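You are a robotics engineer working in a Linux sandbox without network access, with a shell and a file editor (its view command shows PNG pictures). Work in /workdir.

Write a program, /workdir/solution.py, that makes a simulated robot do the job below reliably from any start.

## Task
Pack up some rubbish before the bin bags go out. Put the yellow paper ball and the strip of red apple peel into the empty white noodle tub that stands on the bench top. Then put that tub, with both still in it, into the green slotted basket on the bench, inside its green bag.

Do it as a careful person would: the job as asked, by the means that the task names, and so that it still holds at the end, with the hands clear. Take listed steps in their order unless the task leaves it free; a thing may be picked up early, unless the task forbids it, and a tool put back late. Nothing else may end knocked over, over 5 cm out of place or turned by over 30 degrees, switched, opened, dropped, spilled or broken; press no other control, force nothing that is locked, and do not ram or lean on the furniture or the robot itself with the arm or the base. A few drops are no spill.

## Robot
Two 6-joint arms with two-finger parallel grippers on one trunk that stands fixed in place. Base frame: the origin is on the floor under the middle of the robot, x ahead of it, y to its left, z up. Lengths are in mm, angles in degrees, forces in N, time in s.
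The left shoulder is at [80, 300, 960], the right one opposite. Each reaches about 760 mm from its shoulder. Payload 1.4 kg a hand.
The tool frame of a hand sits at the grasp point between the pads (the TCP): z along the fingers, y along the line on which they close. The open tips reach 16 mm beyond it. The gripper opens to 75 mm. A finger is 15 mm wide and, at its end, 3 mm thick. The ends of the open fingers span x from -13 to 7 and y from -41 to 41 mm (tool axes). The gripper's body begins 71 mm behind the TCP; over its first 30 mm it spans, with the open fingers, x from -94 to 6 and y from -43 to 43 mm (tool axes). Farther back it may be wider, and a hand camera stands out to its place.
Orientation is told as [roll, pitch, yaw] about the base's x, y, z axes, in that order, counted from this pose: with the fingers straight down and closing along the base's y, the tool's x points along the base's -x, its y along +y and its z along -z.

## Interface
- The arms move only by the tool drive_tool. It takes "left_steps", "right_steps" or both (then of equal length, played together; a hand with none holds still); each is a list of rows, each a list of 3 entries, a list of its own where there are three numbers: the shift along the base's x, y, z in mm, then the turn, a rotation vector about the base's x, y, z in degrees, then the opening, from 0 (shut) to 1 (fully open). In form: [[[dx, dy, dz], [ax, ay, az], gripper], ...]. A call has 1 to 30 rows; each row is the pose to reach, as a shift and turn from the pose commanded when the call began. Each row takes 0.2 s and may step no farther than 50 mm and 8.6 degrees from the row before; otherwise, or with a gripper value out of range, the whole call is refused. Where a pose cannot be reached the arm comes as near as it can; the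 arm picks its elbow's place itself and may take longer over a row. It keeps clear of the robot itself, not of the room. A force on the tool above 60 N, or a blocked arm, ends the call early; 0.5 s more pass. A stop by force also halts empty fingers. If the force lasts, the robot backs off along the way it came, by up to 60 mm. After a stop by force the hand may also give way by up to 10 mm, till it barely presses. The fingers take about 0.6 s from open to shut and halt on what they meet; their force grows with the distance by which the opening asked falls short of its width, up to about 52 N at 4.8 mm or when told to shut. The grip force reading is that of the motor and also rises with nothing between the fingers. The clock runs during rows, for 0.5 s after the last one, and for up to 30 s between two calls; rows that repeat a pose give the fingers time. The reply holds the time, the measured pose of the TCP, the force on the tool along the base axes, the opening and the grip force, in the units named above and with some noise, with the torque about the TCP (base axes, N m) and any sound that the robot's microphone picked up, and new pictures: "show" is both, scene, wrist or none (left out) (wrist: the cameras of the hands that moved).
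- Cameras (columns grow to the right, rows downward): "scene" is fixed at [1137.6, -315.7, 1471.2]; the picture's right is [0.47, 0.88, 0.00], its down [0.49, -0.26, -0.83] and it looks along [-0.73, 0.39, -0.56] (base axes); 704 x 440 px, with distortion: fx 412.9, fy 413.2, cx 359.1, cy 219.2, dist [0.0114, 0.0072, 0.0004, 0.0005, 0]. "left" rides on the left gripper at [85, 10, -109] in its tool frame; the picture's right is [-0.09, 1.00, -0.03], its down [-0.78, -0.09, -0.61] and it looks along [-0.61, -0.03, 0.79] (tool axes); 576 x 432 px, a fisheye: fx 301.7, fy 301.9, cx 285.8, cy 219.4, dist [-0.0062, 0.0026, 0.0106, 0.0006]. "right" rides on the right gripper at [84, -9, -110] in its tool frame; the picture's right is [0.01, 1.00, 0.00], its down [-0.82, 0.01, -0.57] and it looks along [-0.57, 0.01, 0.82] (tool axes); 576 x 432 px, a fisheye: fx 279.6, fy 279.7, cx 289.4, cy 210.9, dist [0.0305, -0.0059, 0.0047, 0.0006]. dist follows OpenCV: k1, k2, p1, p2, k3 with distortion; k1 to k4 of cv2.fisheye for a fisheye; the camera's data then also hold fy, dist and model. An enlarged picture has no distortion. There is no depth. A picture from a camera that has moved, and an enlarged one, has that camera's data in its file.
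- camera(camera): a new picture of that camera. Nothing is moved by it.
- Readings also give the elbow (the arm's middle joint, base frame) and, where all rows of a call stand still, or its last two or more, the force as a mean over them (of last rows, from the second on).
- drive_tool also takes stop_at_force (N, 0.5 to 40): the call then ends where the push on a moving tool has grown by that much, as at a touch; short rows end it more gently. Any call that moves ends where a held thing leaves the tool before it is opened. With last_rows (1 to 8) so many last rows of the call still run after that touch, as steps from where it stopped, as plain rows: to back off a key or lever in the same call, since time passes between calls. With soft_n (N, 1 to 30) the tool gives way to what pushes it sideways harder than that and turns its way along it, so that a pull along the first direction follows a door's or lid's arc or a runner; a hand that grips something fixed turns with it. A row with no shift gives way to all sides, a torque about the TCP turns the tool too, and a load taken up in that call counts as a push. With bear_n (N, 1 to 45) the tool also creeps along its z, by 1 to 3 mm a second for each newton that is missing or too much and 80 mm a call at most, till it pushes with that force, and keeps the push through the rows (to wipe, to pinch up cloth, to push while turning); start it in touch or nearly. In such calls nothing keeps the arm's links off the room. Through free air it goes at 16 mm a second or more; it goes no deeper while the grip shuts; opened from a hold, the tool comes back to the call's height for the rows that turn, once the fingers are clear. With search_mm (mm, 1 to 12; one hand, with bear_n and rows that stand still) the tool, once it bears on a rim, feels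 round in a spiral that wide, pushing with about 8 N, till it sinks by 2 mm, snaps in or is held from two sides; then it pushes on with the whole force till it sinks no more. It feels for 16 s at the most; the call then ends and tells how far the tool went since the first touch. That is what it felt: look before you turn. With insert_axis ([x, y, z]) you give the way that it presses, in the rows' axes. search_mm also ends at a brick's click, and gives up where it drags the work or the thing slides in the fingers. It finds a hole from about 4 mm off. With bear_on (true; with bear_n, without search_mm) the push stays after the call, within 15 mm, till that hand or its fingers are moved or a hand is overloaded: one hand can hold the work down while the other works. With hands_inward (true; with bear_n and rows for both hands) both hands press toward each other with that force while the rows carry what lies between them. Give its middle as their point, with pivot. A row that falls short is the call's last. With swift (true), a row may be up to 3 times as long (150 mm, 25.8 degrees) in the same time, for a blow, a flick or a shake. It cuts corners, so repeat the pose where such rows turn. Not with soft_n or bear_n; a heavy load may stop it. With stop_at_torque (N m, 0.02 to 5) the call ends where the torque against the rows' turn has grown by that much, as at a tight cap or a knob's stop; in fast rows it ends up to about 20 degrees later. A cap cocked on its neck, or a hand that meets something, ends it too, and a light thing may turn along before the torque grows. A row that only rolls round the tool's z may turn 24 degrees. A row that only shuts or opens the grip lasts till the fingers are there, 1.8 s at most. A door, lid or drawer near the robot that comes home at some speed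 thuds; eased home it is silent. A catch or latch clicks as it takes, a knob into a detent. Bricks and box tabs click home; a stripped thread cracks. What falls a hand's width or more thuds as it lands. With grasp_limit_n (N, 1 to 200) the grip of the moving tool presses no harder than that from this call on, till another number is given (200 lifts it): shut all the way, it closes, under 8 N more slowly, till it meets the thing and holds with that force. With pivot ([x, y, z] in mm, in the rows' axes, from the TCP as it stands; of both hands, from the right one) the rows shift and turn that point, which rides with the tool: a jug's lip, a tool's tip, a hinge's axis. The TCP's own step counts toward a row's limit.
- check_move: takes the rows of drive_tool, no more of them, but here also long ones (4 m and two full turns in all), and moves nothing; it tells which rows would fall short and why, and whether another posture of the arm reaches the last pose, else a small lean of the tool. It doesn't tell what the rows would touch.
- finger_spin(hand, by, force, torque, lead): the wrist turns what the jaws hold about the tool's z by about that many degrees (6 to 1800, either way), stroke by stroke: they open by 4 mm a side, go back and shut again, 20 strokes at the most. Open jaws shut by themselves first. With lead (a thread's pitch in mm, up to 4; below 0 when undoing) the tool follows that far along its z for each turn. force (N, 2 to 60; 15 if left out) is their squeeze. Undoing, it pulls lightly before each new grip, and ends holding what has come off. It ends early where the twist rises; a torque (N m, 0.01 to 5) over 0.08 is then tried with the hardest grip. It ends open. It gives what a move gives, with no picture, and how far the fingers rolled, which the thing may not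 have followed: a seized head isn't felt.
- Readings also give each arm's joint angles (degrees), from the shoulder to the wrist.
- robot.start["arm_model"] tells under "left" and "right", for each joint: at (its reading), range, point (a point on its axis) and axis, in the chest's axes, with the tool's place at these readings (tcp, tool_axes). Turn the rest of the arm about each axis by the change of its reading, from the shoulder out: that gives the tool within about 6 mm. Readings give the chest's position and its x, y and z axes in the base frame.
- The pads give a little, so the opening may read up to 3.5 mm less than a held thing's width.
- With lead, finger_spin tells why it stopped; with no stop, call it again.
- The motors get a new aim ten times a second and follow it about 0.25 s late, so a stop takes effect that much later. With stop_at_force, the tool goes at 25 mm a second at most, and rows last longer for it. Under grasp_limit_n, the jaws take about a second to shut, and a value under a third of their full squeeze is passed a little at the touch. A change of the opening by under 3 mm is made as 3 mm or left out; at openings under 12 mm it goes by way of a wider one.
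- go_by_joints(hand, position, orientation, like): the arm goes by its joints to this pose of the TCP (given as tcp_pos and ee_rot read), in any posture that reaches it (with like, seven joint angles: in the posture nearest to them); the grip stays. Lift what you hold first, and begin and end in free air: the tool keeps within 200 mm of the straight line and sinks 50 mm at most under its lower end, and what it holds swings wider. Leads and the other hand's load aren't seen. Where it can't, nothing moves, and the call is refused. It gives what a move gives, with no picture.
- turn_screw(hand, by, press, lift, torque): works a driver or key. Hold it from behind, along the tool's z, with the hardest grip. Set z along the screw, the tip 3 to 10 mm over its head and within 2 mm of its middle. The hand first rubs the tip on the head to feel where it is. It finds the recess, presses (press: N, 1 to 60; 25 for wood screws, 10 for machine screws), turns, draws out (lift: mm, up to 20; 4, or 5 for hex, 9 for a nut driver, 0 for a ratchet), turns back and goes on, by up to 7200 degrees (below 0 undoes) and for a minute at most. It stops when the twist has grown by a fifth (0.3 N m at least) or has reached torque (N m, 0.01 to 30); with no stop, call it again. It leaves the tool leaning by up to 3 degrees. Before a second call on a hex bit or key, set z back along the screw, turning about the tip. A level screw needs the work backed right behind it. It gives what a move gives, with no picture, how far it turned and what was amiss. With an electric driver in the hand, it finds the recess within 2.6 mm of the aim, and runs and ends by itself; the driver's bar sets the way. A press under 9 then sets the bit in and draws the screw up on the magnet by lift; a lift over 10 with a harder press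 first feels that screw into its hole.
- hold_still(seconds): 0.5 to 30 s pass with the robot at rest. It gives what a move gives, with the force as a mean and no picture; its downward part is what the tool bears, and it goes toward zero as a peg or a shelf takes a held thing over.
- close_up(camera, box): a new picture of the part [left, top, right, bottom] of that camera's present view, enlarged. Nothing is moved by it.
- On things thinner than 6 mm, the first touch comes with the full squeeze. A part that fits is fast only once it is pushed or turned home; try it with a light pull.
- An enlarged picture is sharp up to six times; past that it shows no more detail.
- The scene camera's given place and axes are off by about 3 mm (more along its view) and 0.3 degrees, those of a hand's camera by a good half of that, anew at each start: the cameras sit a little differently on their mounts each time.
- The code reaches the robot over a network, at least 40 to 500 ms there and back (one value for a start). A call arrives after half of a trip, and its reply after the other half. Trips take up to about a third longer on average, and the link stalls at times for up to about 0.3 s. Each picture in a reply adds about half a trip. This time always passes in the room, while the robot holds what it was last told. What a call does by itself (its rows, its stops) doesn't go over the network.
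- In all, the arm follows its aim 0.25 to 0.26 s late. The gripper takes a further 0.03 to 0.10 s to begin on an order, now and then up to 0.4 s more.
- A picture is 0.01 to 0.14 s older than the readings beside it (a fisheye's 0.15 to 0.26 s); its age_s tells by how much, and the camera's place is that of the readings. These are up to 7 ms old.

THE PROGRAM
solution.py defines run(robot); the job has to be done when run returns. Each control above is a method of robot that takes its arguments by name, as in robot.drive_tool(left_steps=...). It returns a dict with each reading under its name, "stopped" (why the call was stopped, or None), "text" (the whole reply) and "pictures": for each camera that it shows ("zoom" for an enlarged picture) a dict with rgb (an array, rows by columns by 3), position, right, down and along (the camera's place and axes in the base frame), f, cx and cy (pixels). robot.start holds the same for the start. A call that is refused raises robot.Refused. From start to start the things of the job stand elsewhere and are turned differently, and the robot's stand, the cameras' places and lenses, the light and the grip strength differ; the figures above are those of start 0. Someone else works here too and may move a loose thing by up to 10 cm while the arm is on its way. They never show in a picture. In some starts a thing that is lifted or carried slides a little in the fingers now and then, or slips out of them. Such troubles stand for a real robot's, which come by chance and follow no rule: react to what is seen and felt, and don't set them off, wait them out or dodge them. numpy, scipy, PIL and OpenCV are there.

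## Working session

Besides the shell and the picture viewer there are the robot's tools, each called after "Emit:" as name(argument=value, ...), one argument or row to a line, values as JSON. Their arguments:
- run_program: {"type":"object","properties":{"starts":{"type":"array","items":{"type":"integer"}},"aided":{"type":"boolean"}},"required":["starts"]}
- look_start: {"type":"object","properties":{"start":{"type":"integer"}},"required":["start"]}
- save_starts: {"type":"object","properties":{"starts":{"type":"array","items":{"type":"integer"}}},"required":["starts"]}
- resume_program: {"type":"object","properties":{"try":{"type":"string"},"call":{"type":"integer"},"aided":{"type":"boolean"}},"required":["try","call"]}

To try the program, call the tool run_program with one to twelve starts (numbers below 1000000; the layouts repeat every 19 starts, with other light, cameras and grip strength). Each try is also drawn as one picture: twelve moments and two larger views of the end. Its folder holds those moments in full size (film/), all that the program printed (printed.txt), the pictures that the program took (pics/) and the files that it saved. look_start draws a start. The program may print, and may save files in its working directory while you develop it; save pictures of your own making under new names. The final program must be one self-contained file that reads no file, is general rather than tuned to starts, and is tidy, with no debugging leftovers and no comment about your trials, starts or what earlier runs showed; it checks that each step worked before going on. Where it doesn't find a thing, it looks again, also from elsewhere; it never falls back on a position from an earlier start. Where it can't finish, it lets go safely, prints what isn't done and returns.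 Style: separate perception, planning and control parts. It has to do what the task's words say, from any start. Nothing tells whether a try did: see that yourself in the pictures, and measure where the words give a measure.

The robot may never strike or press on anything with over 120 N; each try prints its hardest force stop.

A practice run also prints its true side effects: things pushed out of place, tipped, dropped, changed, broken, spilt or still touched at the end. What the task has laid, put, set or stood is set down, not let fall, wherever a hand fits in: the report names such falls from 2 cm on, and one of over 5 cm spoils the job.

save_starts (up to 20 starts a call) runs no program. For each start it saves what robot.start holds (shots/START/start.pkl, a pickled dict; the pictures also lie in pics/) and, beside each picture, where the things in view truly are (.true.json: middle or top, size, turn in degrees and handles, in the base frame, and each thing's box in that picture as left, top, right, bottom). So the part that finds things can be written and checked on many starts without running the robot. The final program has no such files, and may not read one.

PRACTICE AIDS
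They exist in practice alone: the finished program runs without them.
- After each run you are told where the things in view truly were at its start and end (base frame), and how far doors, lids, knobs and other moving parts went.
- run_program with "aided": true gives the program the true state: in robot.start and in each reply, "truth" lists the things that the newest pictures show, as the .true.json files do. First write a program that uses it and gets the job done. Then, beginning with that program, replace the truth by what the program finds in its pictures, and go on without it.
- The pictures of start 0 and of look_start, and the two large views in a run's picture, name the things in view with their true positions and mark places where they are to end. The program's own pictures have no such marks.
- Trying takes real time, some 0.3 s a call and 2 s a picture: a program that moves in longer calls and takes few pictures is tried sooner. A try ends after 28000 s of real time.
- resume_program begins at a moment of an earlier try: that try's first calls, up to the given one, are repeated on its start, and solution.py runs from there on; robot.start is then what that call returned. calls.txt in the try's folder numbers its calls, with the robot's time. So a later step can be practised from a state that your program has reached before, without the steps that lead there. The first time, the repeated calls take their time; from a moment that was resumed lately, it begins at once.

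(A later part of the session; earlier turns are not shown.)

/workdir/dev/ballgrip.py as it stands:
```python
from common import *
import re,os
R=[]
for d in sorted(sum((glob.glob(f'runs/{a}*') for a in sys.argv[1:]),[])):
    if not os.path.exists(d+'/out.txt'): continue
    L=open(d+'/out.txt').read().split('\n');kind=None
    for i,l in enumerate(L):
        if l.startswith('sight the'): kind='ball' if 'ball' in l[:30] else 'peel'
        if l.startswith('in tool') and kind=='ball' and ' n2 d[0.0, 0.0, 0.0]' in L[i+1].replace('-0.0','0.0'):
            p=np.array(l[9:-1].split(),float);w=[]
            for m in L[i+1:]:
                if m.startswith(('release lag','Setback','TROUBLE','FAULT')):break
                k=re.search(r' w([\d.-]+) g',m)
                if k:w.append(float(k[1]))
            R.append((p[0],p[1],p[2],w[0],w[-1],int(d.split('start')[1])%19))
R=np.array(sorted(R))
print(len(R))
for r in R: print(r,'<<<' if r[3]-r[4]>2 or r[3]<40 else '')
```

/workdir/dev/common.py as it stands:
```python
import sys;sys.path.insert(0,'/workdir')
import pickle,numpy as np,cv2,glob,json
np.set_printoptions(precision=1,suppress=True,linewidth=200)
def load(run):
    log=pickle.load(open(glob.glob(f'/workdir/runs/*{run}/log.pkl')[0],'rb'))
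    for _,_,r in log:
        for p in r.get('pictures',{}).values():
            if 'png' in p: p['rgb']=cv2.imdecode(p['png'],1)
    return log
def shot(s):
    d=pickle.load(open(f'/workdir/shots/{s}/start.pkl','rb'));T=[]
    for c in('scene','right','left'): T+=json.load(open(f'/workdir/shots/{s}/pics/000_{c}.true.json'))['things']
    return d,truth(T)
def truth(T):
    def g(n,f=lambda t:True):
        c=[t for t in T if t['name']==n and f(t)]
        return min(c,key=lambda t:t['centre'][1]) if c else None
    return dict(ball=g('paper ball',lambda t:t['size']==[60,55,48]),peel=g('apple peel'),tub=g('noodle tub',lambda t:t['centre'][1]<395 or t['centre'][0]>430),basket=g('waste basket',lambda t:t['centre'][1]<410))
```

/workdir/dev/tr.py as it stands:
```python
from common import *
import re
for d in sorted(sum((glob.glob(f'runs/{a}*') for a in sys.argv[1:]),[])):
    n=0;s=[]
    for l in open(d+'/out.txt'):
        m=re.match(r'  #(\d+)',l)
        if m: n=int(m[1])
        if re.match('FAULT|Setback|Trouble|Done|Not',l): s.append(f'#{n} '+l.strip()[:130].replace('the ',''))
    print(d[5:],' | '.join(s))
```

Emit:
run_program(
  starts=[105,124,143,115,107,108,109,110,111,113,118,123],
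)

```text
start 105: the program ran to its end; ended at 154 s after 82 calls; force stops 0; side effects: none; picture: runs/027_start105/film.png
truly, at the start (base frame, mm): paper ball middle [515.0, -164.0, 778.0], turned -72.0 degrees; noodle tub middle [487.0, 6.0, 797.0], turned 137.0 degrees; apple peel middle [500.0, -230.0, 760.0], turned 98.0 degrees; waste basket middle [526.0, 230.0, 860.0], turned 48.0 degrees; black bin's bag middle [326.0, 450.0, 899.0]; black waste bin middle [324.0, 455.0, 874.0], turned 48.0 degrees; black bin's bag drawstring middle [327.0, 453.0, 923.0]; green basket's bag middle [524.0, 230.0, 893.0]; green basket's bag drawstring middle [525.0, 239.0, 896.0]; waste basket middle [606.0, 495.0, 860.0], turned 48.0 degrees; outer folded bag strip middle [689.0, 82.0, 766.0], its own corners [[573.0, 44.0, 755.0], [661.0, -37.0, 755.0], [734.0, 42.0, 755.0], [645.0, 123.0, 755.0]], 37% lying open; bin bag roll middle [702.0, 97.0, 773.0], turned -42.0 degrees; inner folded bag strip middle [702.0, 96.0, 771.0], its own corners [[645.0, 124.0, 755.0], [734.0, 43.0, 755.0], [749.0, 58.0, 756.0], [660.0, 139.0, 756.0]], 15% lying open
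truly, at the end (base frame, mm): paper ball middle [513.0, 234.0, 808.0], turned 24.0 degrees; noodle tub middle [532.0, 226.0, 825.0], turned 162.0 degrees; apple peel middle [545.0, 227.0, 786.0], turned 61.0 degrees; waste basket middle [531.0, 230.0, 860.0], turned 43.0 degrees; black bin's bag drawstring middle [327.0, 453.0, 923.0]; black bin's bag middle [326.0, 450.0, 899.0]; black waste bin middle [324.0, 455.0, 874.0], turned 48.0 degrees; green basket's bag drawstring middle [527.0, 228.0, 912.0]; green basket's bag middle [526.0, 230.0, 878.0]
truly, parts that move: spray bottle trigger turns from 0 (shut) to 20 (open) degrees: -0 at the start, -0 to -0 on the way, -0 at the end

start 124: the program ran to its end; ended at 159 s after 82 calls; force stops 0; side effects: none; picture: runs/027_start124/film.png
truly, at the start (base frame, mm): paper ball middle [515.0, -164.0, 778.0], turned -72.0 degrees; noodle tub middle [487.0, 6.0, 797.0], turned 137.0 degrees; apple peel middle [500.0, -230.0, 760.0], turned 98.0 degrees; waste basket middle [526.0, 230.0, 860.0], turned 48.0 degrees; black bin's bag middle [326.0, 450.0, 899.0]; black waste bin middle [324.0, 455.0, 874.0], turned 48.0 degrees; black bin's bag drawstring middle [327.0, 453.0, 923.0]; green basket's bag middle [524.0, 230.0, 893.0]; green basket's bag drawstring middle [525.0, 239.0, 896.0]; waste basket middle [606.0, 495.0, 860.0], turned 48.0 degrees; outer folded bag strip middle [689.0, 82.0, 766.0], its own corners [[573.0, 44.0, 755.0], [661.0, -37.0, 755.0], [734.0, 42.0, 755.0], [645.0, 123.0, 755.0]], 37% lying open; bin bag roll middle [702.0, 97.0, 773.0], turned -42.0 degrees; inner folded bag strip middle [702.0, 96.0, 771.0], its own corners [[645.0, 124.0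, 755.0], [734.0, 43.0, 755.0], [749.0, 58.0, 756.0], [660.0, 139.0, 756.0]], 15% lying open
truly, at the end (base frame, mm): paper ball middle [508.0, 239.0, 808.0], turned 25.0 degrees; noodle tub middle [524.0, 229.0, 826.0], turned 179.0 degrees; apple peel middle [537.0, 235.0, 786.0], turned 86.0 degrees; waste basket middle [524.0, 231.0, 860.0], turned 48.0 degrees; black bin's bag drawstring middle [327.0, 453.0, 923.0]; black bin's bag middle [326.0, 450.0, 899.0]; black waste bin middle [324.0, 455.0, 874.0], turned 48.0 degrees; green basket's bag drawstring middle [520.0, 234.0, 908.0]; green basket's bag middle [520.0, 232.0, 879.0]
truly, parts that move: spray bottle trigger turns from 0 (shut) to 20 (open) degrees: -0 at the start, -0 to -0 on the way, -0 at the end

start 143: the program ran to its end; ended at 157 s after 82 calls; force stops 0; side effects: none; picture: runs/027_start143/film.png
truly, at the start (base frame, mm): paper ball middle [515.0, -164.0, 778.0], turned -72.0 degrees; noodle tub middle [487.0, 6.0, 797.0], turned 137.0 degrees; apple peel middle [500.0, -230.0, 760.0], turned 98.0 degrees; waste basket middle [526.0, 230.0, 860.0], turned 48.0 degrees; black bin's bag middle [326.0, 450.0, 899.0]; black waste bin middle [324.0, 455.0, 874.0], turned 48.0 degrees; black bin's bag drawstring middle [327.0, 453.0, 923.0]; green basket's bag middle [524.0, 230.0, 893.0]; green basket's bag drawstring middle [525.0, 239.0, 896.0]; waste basket middle [606.0, 495.0, 860.0], turned 48.0 degrees; outer folded bag strip middle [689.0, 82.0, 766.0], its own corners [[573.0, 44.0, 755.0], [661.0, -37.0, 755.0], [734.0, 42.0, 755.0], [645.0, 123.0, 755.0]], 37% lying open; bin bag roll middle [702.0, 97.0, 773.0], turned -42.0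 degrees; inner folded bag strip middle [702.0, 96.0, 771.0], its own corners [[645.0, 124.0, 755.0], [734.0, 43.0, 755.0], [749.0, 58.0, 756.0], [660.0, 139.0, 756.0]], 15% lying open
truly, at the end (base frame, mm): paper ball middle [503.0, 238.0, 811.0], turned 53.0 degrees; noodle tub middle [525.0, 233.0, 825.0], turned 173.0 degrees; apple peel middle [531.0, 226.0, 789.0], turned -90.0 degrees; waste basket middle [525.0, 231.0, 860.0], turned 48.0 degrees; black bin's bag drawstring middle [327.0, 453.0, 923.0]; black bin's bag middle [326.0, 450.0, 899.0]; black waste bin middle [324.0, 455.0, 874.0], turned 48.0 degrees; green basket's bag drawstring middle [521.0, 238.0, 906.0]; green basket's bag middle [522.0, 232.0, 879.0]
truly, parts that move: spray bottle trigger turns from 0 (shut) to 20 (open) degrees: -0 at the start, -0 to -0 on the way, -0 at the end

start 115: the program ran to its end; ended at 150 s after 83 calls; force stops 0; side effects: none; picture: runs/027_start115/film.png
truly, at the start (base frame, mm): paper ball middle [624.0, -26.0, 790.0], turned -125.0 degrees; noodle tub middle [447.0, 133.0, 809.0], turned -178.0 degrees; apple peel middle [462.0, -55.0, 772.0], turned -40.0 degrees; waste basket middle [550.0, 353.0, 872.0], turned 42.0 degrees; green basket's bag middle [548.0, 354.0, 905.0]; green basket's bag drawstring middle [550.0, 362.0, 908.0]; black bin's bag middle [372.0, 591.0, 912.0]; black waste bin middle [370.0, 596.0, 886.0], turned 42.0 degrees; black bin's bag drawstring middle [373.0, 594.0, 935.0]; outer folded bag strip middle [698.0, 191.0, 778.0], its own corners [[580.0, 164.0, 767.0], [660.0, 75.0, 767.0], [739.0, 147.0, 767.0], [659.0, 236.0, 767.0]], 37% lying open; bin bag roll middle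 [713.0, 204.0, 785.0], turned -48.0 degrees; inner folded bag strip middle [713.0, 204.0, 783.0], its own corners [[659.0, 236.0, 767.0], [740.0, 147.0, 767.0], [756.0, 162.0, 767.0], [675.0, 251.0, 767.0]], 15% lying open
truly, at the end (base frame, mm): paper ball middle [532.0, 361.0, 813.0], turned -67.0 degrees; noodle tub middle [551.0, 355.0, 831.0], turned -148.0 degrees; apple peel middle [566.0, 363.0, 793.0], turned 74.0 degrees; waste basket middle [550.0, 354.0, 872.0], turned 42.0 degrees; green basket's bag drawstring middle [552.0, 361.0, 915.0]; black bin's bag drawstring middle [373.0, 594.0, 935.0]; green basket's bag middle [548.0, 355.0, 890.0]; black bin's bag middle [372.0, 591.0, 912.0]; black waste bin middle [370.0, 596.0, 886.0], turned 42.0 degrees
truly, parts that move: spray bottle trigger turns from 0 (shut) to 20 (open) degrees: -0 at the start, -0 to -0 on the way, -0 at the end

start 107: the program ran to its end; ended at 143 s after 88 calls; force stops 0; side effects: none; picture: runs/027_start107/film.png
truly, at the start (base frame, mm): paper ball middle [646.0, -160.0, 791.0], turned -127.0 degrees; noodle tub middle [407.0, 55.0, 810.0], turned -142.0 degrees; apple peel middle [422.0, -84.0, 773.0], turned -147.0 degrees; waste basket middle [471.0, 264.0, 873.0], turned 42.0 degrees; black bin's bag drawstring middle [293.0, 504.0, 936.0]; black bin's bag middle [292.0, 501.0, 912.0]; black waste bin middle [290.0, 506.0, 887.0], turned 42.0 degrees; noodle tub middle [290.0, 500.0, 815.0], turned 82.0 degrees; greasy napkin middle [291.0, 498.0, 806.0], turned 167.0 degrees; green basket's bag drawstring middle [471.0, 273.0, 909.0]; green basket's bag middle [469.0, 265.0, 906.0]; waste basket middle [574.0,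 521.0, 873.0], turned 42.0 degrees; paper ball middle [690.0, -65.0, 789.0], turned -25.0 degrees; fresh bag drawstring middle [-27.0, 727.0, 780.0]
truly, at the end (base frame, mm): paper ball middle [467.0, 245.0, 838.0], turned -62.0 degrees; noodle tub middle [489.0, 248.0, 852.0], turned -116.0 degrees; apple peel middle [473.0, 266.0, 809.0], turned -158.0 degrees; waste basket middle [481.0, 254.0, 873.0], turned 38.0 degrees; black bin's bag drawstring middle [293.0, 504.0, 936.0]; green basket's bag drawstring middle [484.0, 247.0, 930.0]; black bin's bag middle [292.0, 501.0, 912.0]; green basket's bag middle [478.0, 255.0, 892.0]; black waste bin middle [290.0, 506.0, 887.0], turned 42.0 degrees; waste basket middle [574.0, 521.0, 873.0], turned 42.0 degrees
truly, parts that move: spray bottle trigger turns from 0 (shut) to 20 (open) degrees: -0 at the start, -0 to -0 on the way, -0 at the end

start 108: the program ran to its end; ended at 159 s after 80 calls; force stops 0; side effects: none; picture: runs/027_start108/film.png
truly, at the start (base frame, mm): paper ball middle [543.0, 4.0, 792.0], turned -53.0 degrees; noodle tub middle [386.0, 90.0, 810.0], turned 131.0 degrees; apple peel middle [491.0, -142.0, 773.0], turned 52.0 degrees; waste basket middle [426.0, 361.0, 873.0], turned 51.0 degrees; outer folded bag strip middle [597.0, 222.0, 780.0], its own corners [[483.0, 178.0, 768.0], [576.0, 102.0, 768.0], [644.0, 185.0, 768.0], [551.0, 261.0, 768.0]], 37% lying open; bin bag roll middle [610.0, 237.0, 787.0], turned -39.0 degrees; inner folded bag strip middle [609.0, 237.0, 784.0], its own corners [[551.0, 261.0, 768.0], [644.0, 185.0, 768.0], [658.0, 202.0, 769.0], [565.0, 278.0, 769.0]], 15% lying open; green basket's bag middle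 [424.0, 361.0, 906.0]; green basket's bag drawstring middle [425.0, 370.0, 907.0]; paper ball middle [690.0, 66.0, 790.0], turned -17.0 degrees; sponge middle [688.0, 327.0, 784.0]; orange peel middle [741.0, 172.0, 774.0], turned 40.0 degrees; spray bottle middle [659.0, 491.0, 903.0], turned -139.0 degrees; paper cup middle [823.0, 282.0, 824.0], turned 71.0 degrees; spray bottle trigger middle [687.0, 515.0, 993.0], turned to -0.0 degrees (shut 0.0, open 20.0); water bottle middle [837.0, 447.0, 874.0], turned 91.0 degrees
truly, at the end (base frame, mm): paper ball middle [398.0, 359.0, 816.0], turned -45.0 degrees; noodle tub middle [421.0, 362.0, 830.0], turned -173.0 degrees; apple peel middle [410.0, 380.0, 792.0], turned 150.0 degrees; waste basket middle [424.0, 362.0, 873.0], turned 51.0 degrees; green basket's bag drawstring middle [423.0, 371.0, 915.0]; green basket's bag middle [423.0, 362.0, 893.0]; black bin's bag drawstring middle [216.0, 573.0, 937.0]; black bin's bag middle [215.0, 570.0, 913.0]; black waste bin middle [212.0, 574.0, 888.0], turned 51.0 degrees; noodle tub middle [215.0, 567.0, 817.0], turned 91.0 degrees
truly, parts that move: spray bottle trigger turns from 0 (shut) to 20 (open) degrees: -0 at the start, -0 to -0 on the way, -0 at the end

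start 109: the program ran to its end; ended at 198 s after 97 calls; force stops 0; side effects: none; picture: runs/027_start109/film.png
truly, at the start (base frame, mm): paper ball middle [700.0, -309.0, 783.0], turned 127.0 degrees; noodle tub middle [619.0, -183.0, 802.0], turned 116.0 degrees; apple peel middle [523.0, -237.0, 764.0], turned -68.0 degrees; waste basket middle [595.0, 167.0, 864.0], turned 42.0 degrees; black bin's bag middle [417.0, 405.0, 904.0]; black waste bin middle [415.0, 409.0, 879.0], turned 42.0 degrees; black bin's bag drawstring middle [418.0, 408.0, 927.0]; green basket's bag middle [594.0, 167.0, 898.0]; green basket's bag drawstring middle [596.0, 176.0, 899.0]; waste basket middle [700.0, 423.0, 864.0], turned 42.0 degrees; outer folded bag strip middle [744.0, 4.0, 771.0], its own corners [[625.0, -23.0, 759.0], [705.0, -111.0, 759.0], [785.0, -40.0, 760.0], [704.0, 49.0, 760.0]], 37% lying open; bin bag roll middle [758.0, 18.0, 778.0], turned -48.0 degrees; inner folded bag strip middle [758.0, 18.0, 775.0], its own corners [[704.0, 50.0, 760.0], [785.0, -39.0, 760.0], [801.0, -25.0, 760.0], [720.0, 64.0, 760.0]], 15% lying open
truly, at the end (base frame, mm): paper ball middle [584.0, 191.0, 811.0], turned 149.0 degrees; noodle tub middle [593.0, 171.0, 822.0], turned 127.0 degrees; apple peel middle [580.0, 162.0, 784.0], turned 32.0 degrees; waste basket middle [593.0, 168.0, 864.0], turned 42.0 degrees; black bin's bag drawstring middle [418.0, 408.0, 927.0]; black bin's bag middle [417.0, 405.0, 904.0]; black waste bin middle [415.0, 409.0, 879.0], turned 42.0 degrees; green basket's bag drawstring middle [602.0, 178.0, 909.0]; green basket's bag middle [592.0, 169.0, 884.0]
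truly, parts that move: spray bottle trigger turns from 0 (shut) to 20 (open) degrees: -0 at the start, -0 to -0 on the way, -0 at the end

start 110: the program ran to its end; ended at 149 s after 85 calls; force stops 0; side effects: none; picture: runs/027_start110/film.png
truly, at the start (base frame, mm): paper ball middle [623.0, -141.0, 778.0], turned -20.0 degrees; noodle tub middle [413.0, 76.0, 797.0], turned 2.0 degrees; apple peel middle [550.0, -194.0, 760.0], turned -41.0 degrees; waste basket middle [516.0, 285.0, 859.0], turned 47.0 degrees; black bin's bag middle [319.0, 507.0, 900.0]; green basket's bag middle [515.0, 286.0, 893.0]; green basket's bag drawstring middle [516.0, 294.0, 895.0]; black waste bin middle [316.0, 512.0, 874.0], turned 47.0 degrees; black bin's bag drawstring middle [320.0, 510.0, 923.0]; waste basket middle [599.0, 550.0, 859.0], turned 47.0 degrees; outer folded bag strip middle [678.0, 136.0, 766.0], its own corners [[562.0, 99.0, 754.0], [650.0, 18.0, 754.0], [723.0, 96.0, 755.0], [635.0, 178.0, 755.0]], 37% lying open; bin bag roll middle [692.0, 151.0, 773.0], turned -43.0 degrees; inner folded bag strip middle [692.0, 151.0, 771.0], its own corners [[636.0, 178.0, 755.0], [723.0, 97.0, 755.0], [738.0, 112.0, 755.0], [650.0, 194.0, 755.0]], 15% lying open
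truly, at the end (base frame, mm): paper ball middle [531.0, 287.0, 815.0], turned -4.0 degrees; noodle tub middle [520.0, 278.0, 836.0], turned 22.0 degrees; apple peel middle [494.0, 290.0, 797.0], turned 43.0 degrees; waste basket middle [516.0, 285.0, 859.0], turned 47.0 degrees; black bin's bag drawstring middle [320.0, 510.0, 923.0]; black bin's bag middle [319.0, 507.0, 900.0]; green basket's bag drawstring middle [508.0, 285.0, 910.0]; black waste bin middle [316.0, 512.0, 874.0], turned 47.0 degrees; green basket's bag middle [512.0, 286.0, 880.0]
truly, parts that move: spray bottle trigger turns from 0 (shut) to 20 (open) degrees: -0 at the start, -0 to -0 on the way, -0 at the end

start 111: the program ran to its end; ended at 139 s after 81 calls; force stops 0; side effects: none; picture: runs/027_start111/film.png
truly, at the start (base frame, mm): paper ball middle [644.0, -186.0, 776.0], turned 74.0 degrees; noodle tub middle [466.0, -79.0, 795.0], turned 40.0 degrees; apple peel middle [517.0, -205.0, 757.0], turned -115.0 degrees; waste basket middle [512.0, 257.0, 857.0], turned 40.0 degrees; black bin's bag middle [343.0, 502.0, 898.0]; green basket's bag middle [510.0, 258.0, 891.0]; black waste bin middle [340.0, 506.0, 872.0], turned 40.0 degrees; green basket's bag drawstring middle [513.0, 266.0, 893.0]; black bin's bag drawstring middle [344.0, 504.0, 921.0]; waste basket middle [625.0, 510.0, 857.0], turned 40.0 degrees; paper ball middle [718.0, -80.0, 776.0], turned -27.0 degrees; outer folded bag strip middle [654.0, 90.0, 764.0], its own corners [[535.0, 67.0, 752.0], [612.0, -24.0, 752.0], [694.0, 45.0, 753.0], [616.0, 136.0, 753.0]], 37% lying open; bin bag roll middle [670.0, 103.0, 771.0], turned -50.0 degrees; inner folded bag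 strip middle [670.0, 103.0, 768.0], its own corners [[617.0, 137.0, 753.0], [694.0, 45.0, 753.0], [711.0, 59.0, 753.0], [633.0, 150.0, 753.0]], 15% lying open
truly, at the end (base frame, mm): paper ball middle [528.0, 253.0, 805.0], turned 101.0 degrees; noodle tub middle [509.0, 257.0, 823.0], turned 82.0 degrees; apple peel middle [502.0, 274.0, 784.0], turned -117.0 degrees; waste basket middle [512.0, 257.0, 857.0], turned 39.0 degrees; black bin's bag drawstring middle [344.0, 504.0, 921.0]; black bin's bag middle [343.0, 502.0, 898.0]; green basket's bag drawstring middle [509.0, 263.0, 903.0]; black waste bin middle [340.0, 506.0, 872.0], turned 40.0 degrees; green basket's bag middle [509.0, 258.0, 876.0]
truly, parts that move: spray bottle trigger turns from 0 (shut) to 20 (open) degrees: -0 at the start, -0 to -0 on the way, -0 at the end

start 113: the program ran to its end; ended at 136 s after 77 calls; force stops 0; side effects: none; picture: runs/027_start113/film.png
truly, at the start (base frame, mm): paper ball middle [535.0, -186.0, 791.0], turned -68.0 degrees; noodle tub middle [432.0, 22.0, 809.0], turned -159.0 degrees; apple peel middle [526.0, -59.0, 772.0], turned -151.0 degrees; waste basket middle [512.0, 254.0, 872.0], turned 43.0 degrees; black bin's bag middle [333.0, 491.0, 912.0]; black waste bin middle [330.0, 495.0, 887.0], turned 43.0 degrees; black bin's bag drawstring middle [333.0, 494.0, 935.0]; green basket's bag middle [510.0, 255.0, 905.0]; green basket's bag drawstring middle [513.0, 263.0, 906.0]; waste basket middle [615.0, 511.0, 872.0], turned 43.0 degrees; paper ball middle [731.0, -75.0, 788.0], turned -25.0 degrees; outer folded bag strip middle [661.0, 92.0, 779.0], its own corners [[543.0, 65.0, 767.0], [624.0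, -24.0, 767.0], [703.0, 49.0, 767.0], [621.0, 137.0, 767.0]], 37% lying open; bin bag roll middle [676.0, 106.0, 786.0], turned -47.0 degrees; inner folded bag strip middle [676.0, 106.0, 783.0], its own corners [[622.0, 138.0, 767.0], [703.0, 49.0, 767.0], [719.0, 64.0, 768.0], [638.0, 152.0, 768.0]], 15% lying open; spray bottle middle [740.0, 378.0, 902.0], turned -147.0 degrees
truly, at the end (base frame, mm): paper ball middle [523.0, 259.0, 814.0], turned -89.0 degrees; noodle tub middle [507.0, 255.0, 834.0], turned -143.0 degrees; apple peel middle [490.0, 264.0, 796.0], turned -111.0 degrees; waste basket middle [510.0, 255.0, 872.0], turned 43.0 degrees; black bin's bag drawstring middle [333.0, 494.0, 935.0]; black bin's bag middle [333.0, 491.0, 912.0]; green basket's bag drawstring middle [508.0, 263.0, 918.0]; black waste bin middle [330.0, 495.0, 887.0], turned 43.0 degrees; green basket's bag middle [508.0, 256.0, 891.0]
truly, parts that move: spray bottle trigger turns from 0 (shut) to 20 (open) degrees: -0 at the start, -0 to -0 on the way, -0 at the end

start 118: the program ran to its end; ended at 151 s after 80 calls; force stops 0; side effects: none; picture: runs/027_start118/film.png
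truly, at the start (base frame, mm): paper ball middle [627.0, 28.0, 790.0], turned -177.0 degrees; noodle tub middle [406.0, 191.0, 809.0], turned -147.0 degrees; apple peel middle [468.0, -16.0, 772.0], turned 168.0 degrees; waste basket middle [529.0, 376.0, 872.0], turned 46.0 degrees; green basket's bag middle [528.0, 376.0, 905.0]; green basket's bag drawstring middle [529.0, 385.0, 907.0]; black bin's bag middle [335.0, 601.0, 912.0]; black waste bin middle [333.0, 605.0, 886.0], turned 46.0 degrees; black bin's bag drawstring middle [336.0, 604.0, 935.0]; outer folded bag strip middle [689.0, 224.0, 778.0], its own corners [[572.0, 189.0, 767.0], [659.0, 106.0, 767.0], [733.0, 184.0, 767.0], [646.0, 267.0, 767.0]], 37% lying open; bin bag roll middle [703.0, 239.0, 785.0], turned -44.0 degrees; inner folded bag strip middle [702.0, 239.0, 783.0], its own corners [[647.0, 267.0, 767.0], [733.0, 184.0, 767.0], [748.0, 199.0, 768.0], [661.0, 282.0, 768.0]], 15% lying open
truly, at the end (base frame, mm): paper ball middle [516.0, 386.0, 822.0], turned -129.0 degrees; noodle tub middle [522.0, 380.0, 840.0], turned -124.0 degrees; apple peel middle [485.0, 383.0, 804.0], turned -114.0 degrees; waste basket middle [525.0, 381.0, 872.0], turned 46.0 degrees; green basket's bag drawstring middle [522.0, 389.0, 918.0]; green basket's bag middle [523.0, 382.0, 890.0]; black bin's bag drawstring middle [336.0, 604.0, 935.0]; black bin's bag middle [335.0, 601.0, 912.0]; black waste bin middle [333.0, 605.0, 886.0], turned 46.0 degrees
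truly, parts that move: spray bottle trigger turns from 0 (shut) to 20 (open) degrees: -0 at the start, -0 to -0 on the way, -0 at the end

start 123: the program ran to its end; ended at 147 s after 79 calls; force stops 0; side effects: none; picture: runs/027_start123/film.png
truly, at the start (base frame, mm): paper ball middle [639.0, -202.0, 790.0], turned -146.0 degrees; noodle tub middle [444.0, 0.0, 809.0], turned 67.0 degrees; apple peel middle [526.0, -125.0, 772.0], turned 153.0 degrees; waste basket middle [501.0, 271.0, 872.0], turned 47.0 degrees; green basket's bag middle [499.0, 271.0, 905.0]; green basket's bag drawstring middle [501.0, 280.0, 905.0]; black bin's bag middle [304.0, 493.0, 912.0]; black waste bin middle [301.0, 498.0, 886.0], turned 47.0 degrees; black bin's bag drawstring middle [305.0, 496.0, 935.0]; outer folded bag strip middle [662.0, 121.0, 778.0], its own corners [[546.0, 85.0, 767.0], [634.0, 3.0, 767.0], [707.0, 81.0, 767.0], [619.0, 163.0, 767.0]], 37% lying open; bin bag roll middle [676.0, 136.0, 785.0], turned -43.0 degrees; inner folded bag strip middle [676.0, 136.0, 783.0], its own corners [[620.0, 163.0, 767.0], [707.0, 82.0, 767.0], [722.0, 97.0, 767.0], [634.0, 179.0, 767.0]], 15% lying open; waste basket middle [584.0, 535.0, 872.0], turned 47.0 degrees; paper ball middle [745.0, -40.0, 788.0], turned -21.0 degrees
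truly, at the end (base frame, mm): paper ball middle [511.0, 256.0, 821.0], turned -79.0 degrees; noodle tub middle [504.0, 269.0, 839.0], turned 103.0 degrees; apple peel middle [488.0, 278.0, 801.0], turned -161.0 degrees; waste basket middle [500.0, 267.0, 872.0], turned 47.0 degrees; black bin's bag drawstring middle [305.0, 496.0, 935.0]; black bin's bag middle [304.0, 493.0, 912.0]; green basket's bag drawstring middle [506.0, 275.0, 915.0]; black waste bin middle [301.0, 498.0, 886.0], turned 47.0 degrees; green basket's bag middle [499.0, 267.0, 891.0]
truly, parts that move: spray bottle trigger turns from 0 (shut) to 20 (open) degrees: -0 at the start, -0 to -0 on the way, -0 at the end
```

```bash
cd /workdir; python dev/tr.py 027; python dev/ballgrip.py 027 | paste - - 
```

```text
027_start105 #81 Done.
027_start107 #87 Done.
027_start108 #79 Done.
027_start109 #96 Done.
027_start110 #84 Done.
027_start111 #80 Done.
027_start113 #76 Done.
027_start115 #82 Done.
027_start118 #79 Done.
027_start123 #78 Done.
027_start124 #81 Done.
027_start143 #81 Done.
12	[-4.1 -0.1  4.8 50.6 46.4 10. ] <<<
[-3.  -0.4  4.9 53.  45.9 10. ] <<<	[-2.2  0.5  7.1 48.3 41.5  4. ] <<<
[-1.6  0.8  5.4 52.7 46.4 10. ] <<<	[-1.2  1.2  5.  45.5 37.7  1. ] <<<
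[-0.9 -0.6  7.2 51.7 45.7 13. ] <<<	[-0.4  1.1  6.1 45.4 41.9 15. ] <<<
[ 0.   0.7  8.  52.2 46.9 18. ] <<<	[ 0.4 -0.3  7.3 44.4 44.1 16. ] 
[ 0.8 -0.9  4.4 53.1 46.2 14. ] <<<	[ 0.8 -0.9  5.3 42.9 38.3 12. ] <<<
[ 3.6 -0.4  8.  42.  37.1  9. ] <<<	
```

```bash
cd /workdir; ls; ls dev src 2>/dev/null; cat dev/build.sh; sh dev/build.sh final; wc solution.py; python -m pyflakes solution.py; grep -n "DEBUG\|log(" solution.py | head
```

```text
dev
old
pics
runs
shots
solution.py
src
start0
view
dev:
alike.py
ballgrip.py
bare.py
bas1.py
bas2.py
bas3.py
bask.py
build.sh
cal1.py
col.py
common.py
crop.py
drop.py
ed.py
ends.py
ev.py
fault.sh
fitv.py
grips.py
handview.py
held.py
inbag.py
intub.py
intub2.py
intub3.py
jam.py
k.py
kin0.py
lit1.py
lit2.py
misr.py
mont.py
opt.py
out.py
ov.py
pics.py
prof.py
reloc.py
s1.py
t1.py
t2.py
tr.py
track.py
tub1.py
tub2.py

src:
a_head.py
b_see.py
c_plan.py
d_arm.py
e_aided.py
e_task.py
x_drop.py
x_edge.py
x_fault.py
x_log.py
cd /workdir
if [ "$1" = final ]; then cat src/a_head.py src/b_see.py src/c_plan.py src/d_arm.py src/e_task.py | grep -v '# DEBUG$' > solution.py
else cat src/a_head.py src/b_see.py src/c_plan.py src/d_arm.py src/e_task.py src/x_log.py > solution.py; fi
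python -m pyflakes solution.py 2>/dev/null; python -c "import solution"
 1711  8922 78499 solution.py
205:        return np.log(cv2.GaussianBlur(self.rgb.astype(np.float32), (0, 0), blur) + 4)
python3.13: No module named pyflakes
```

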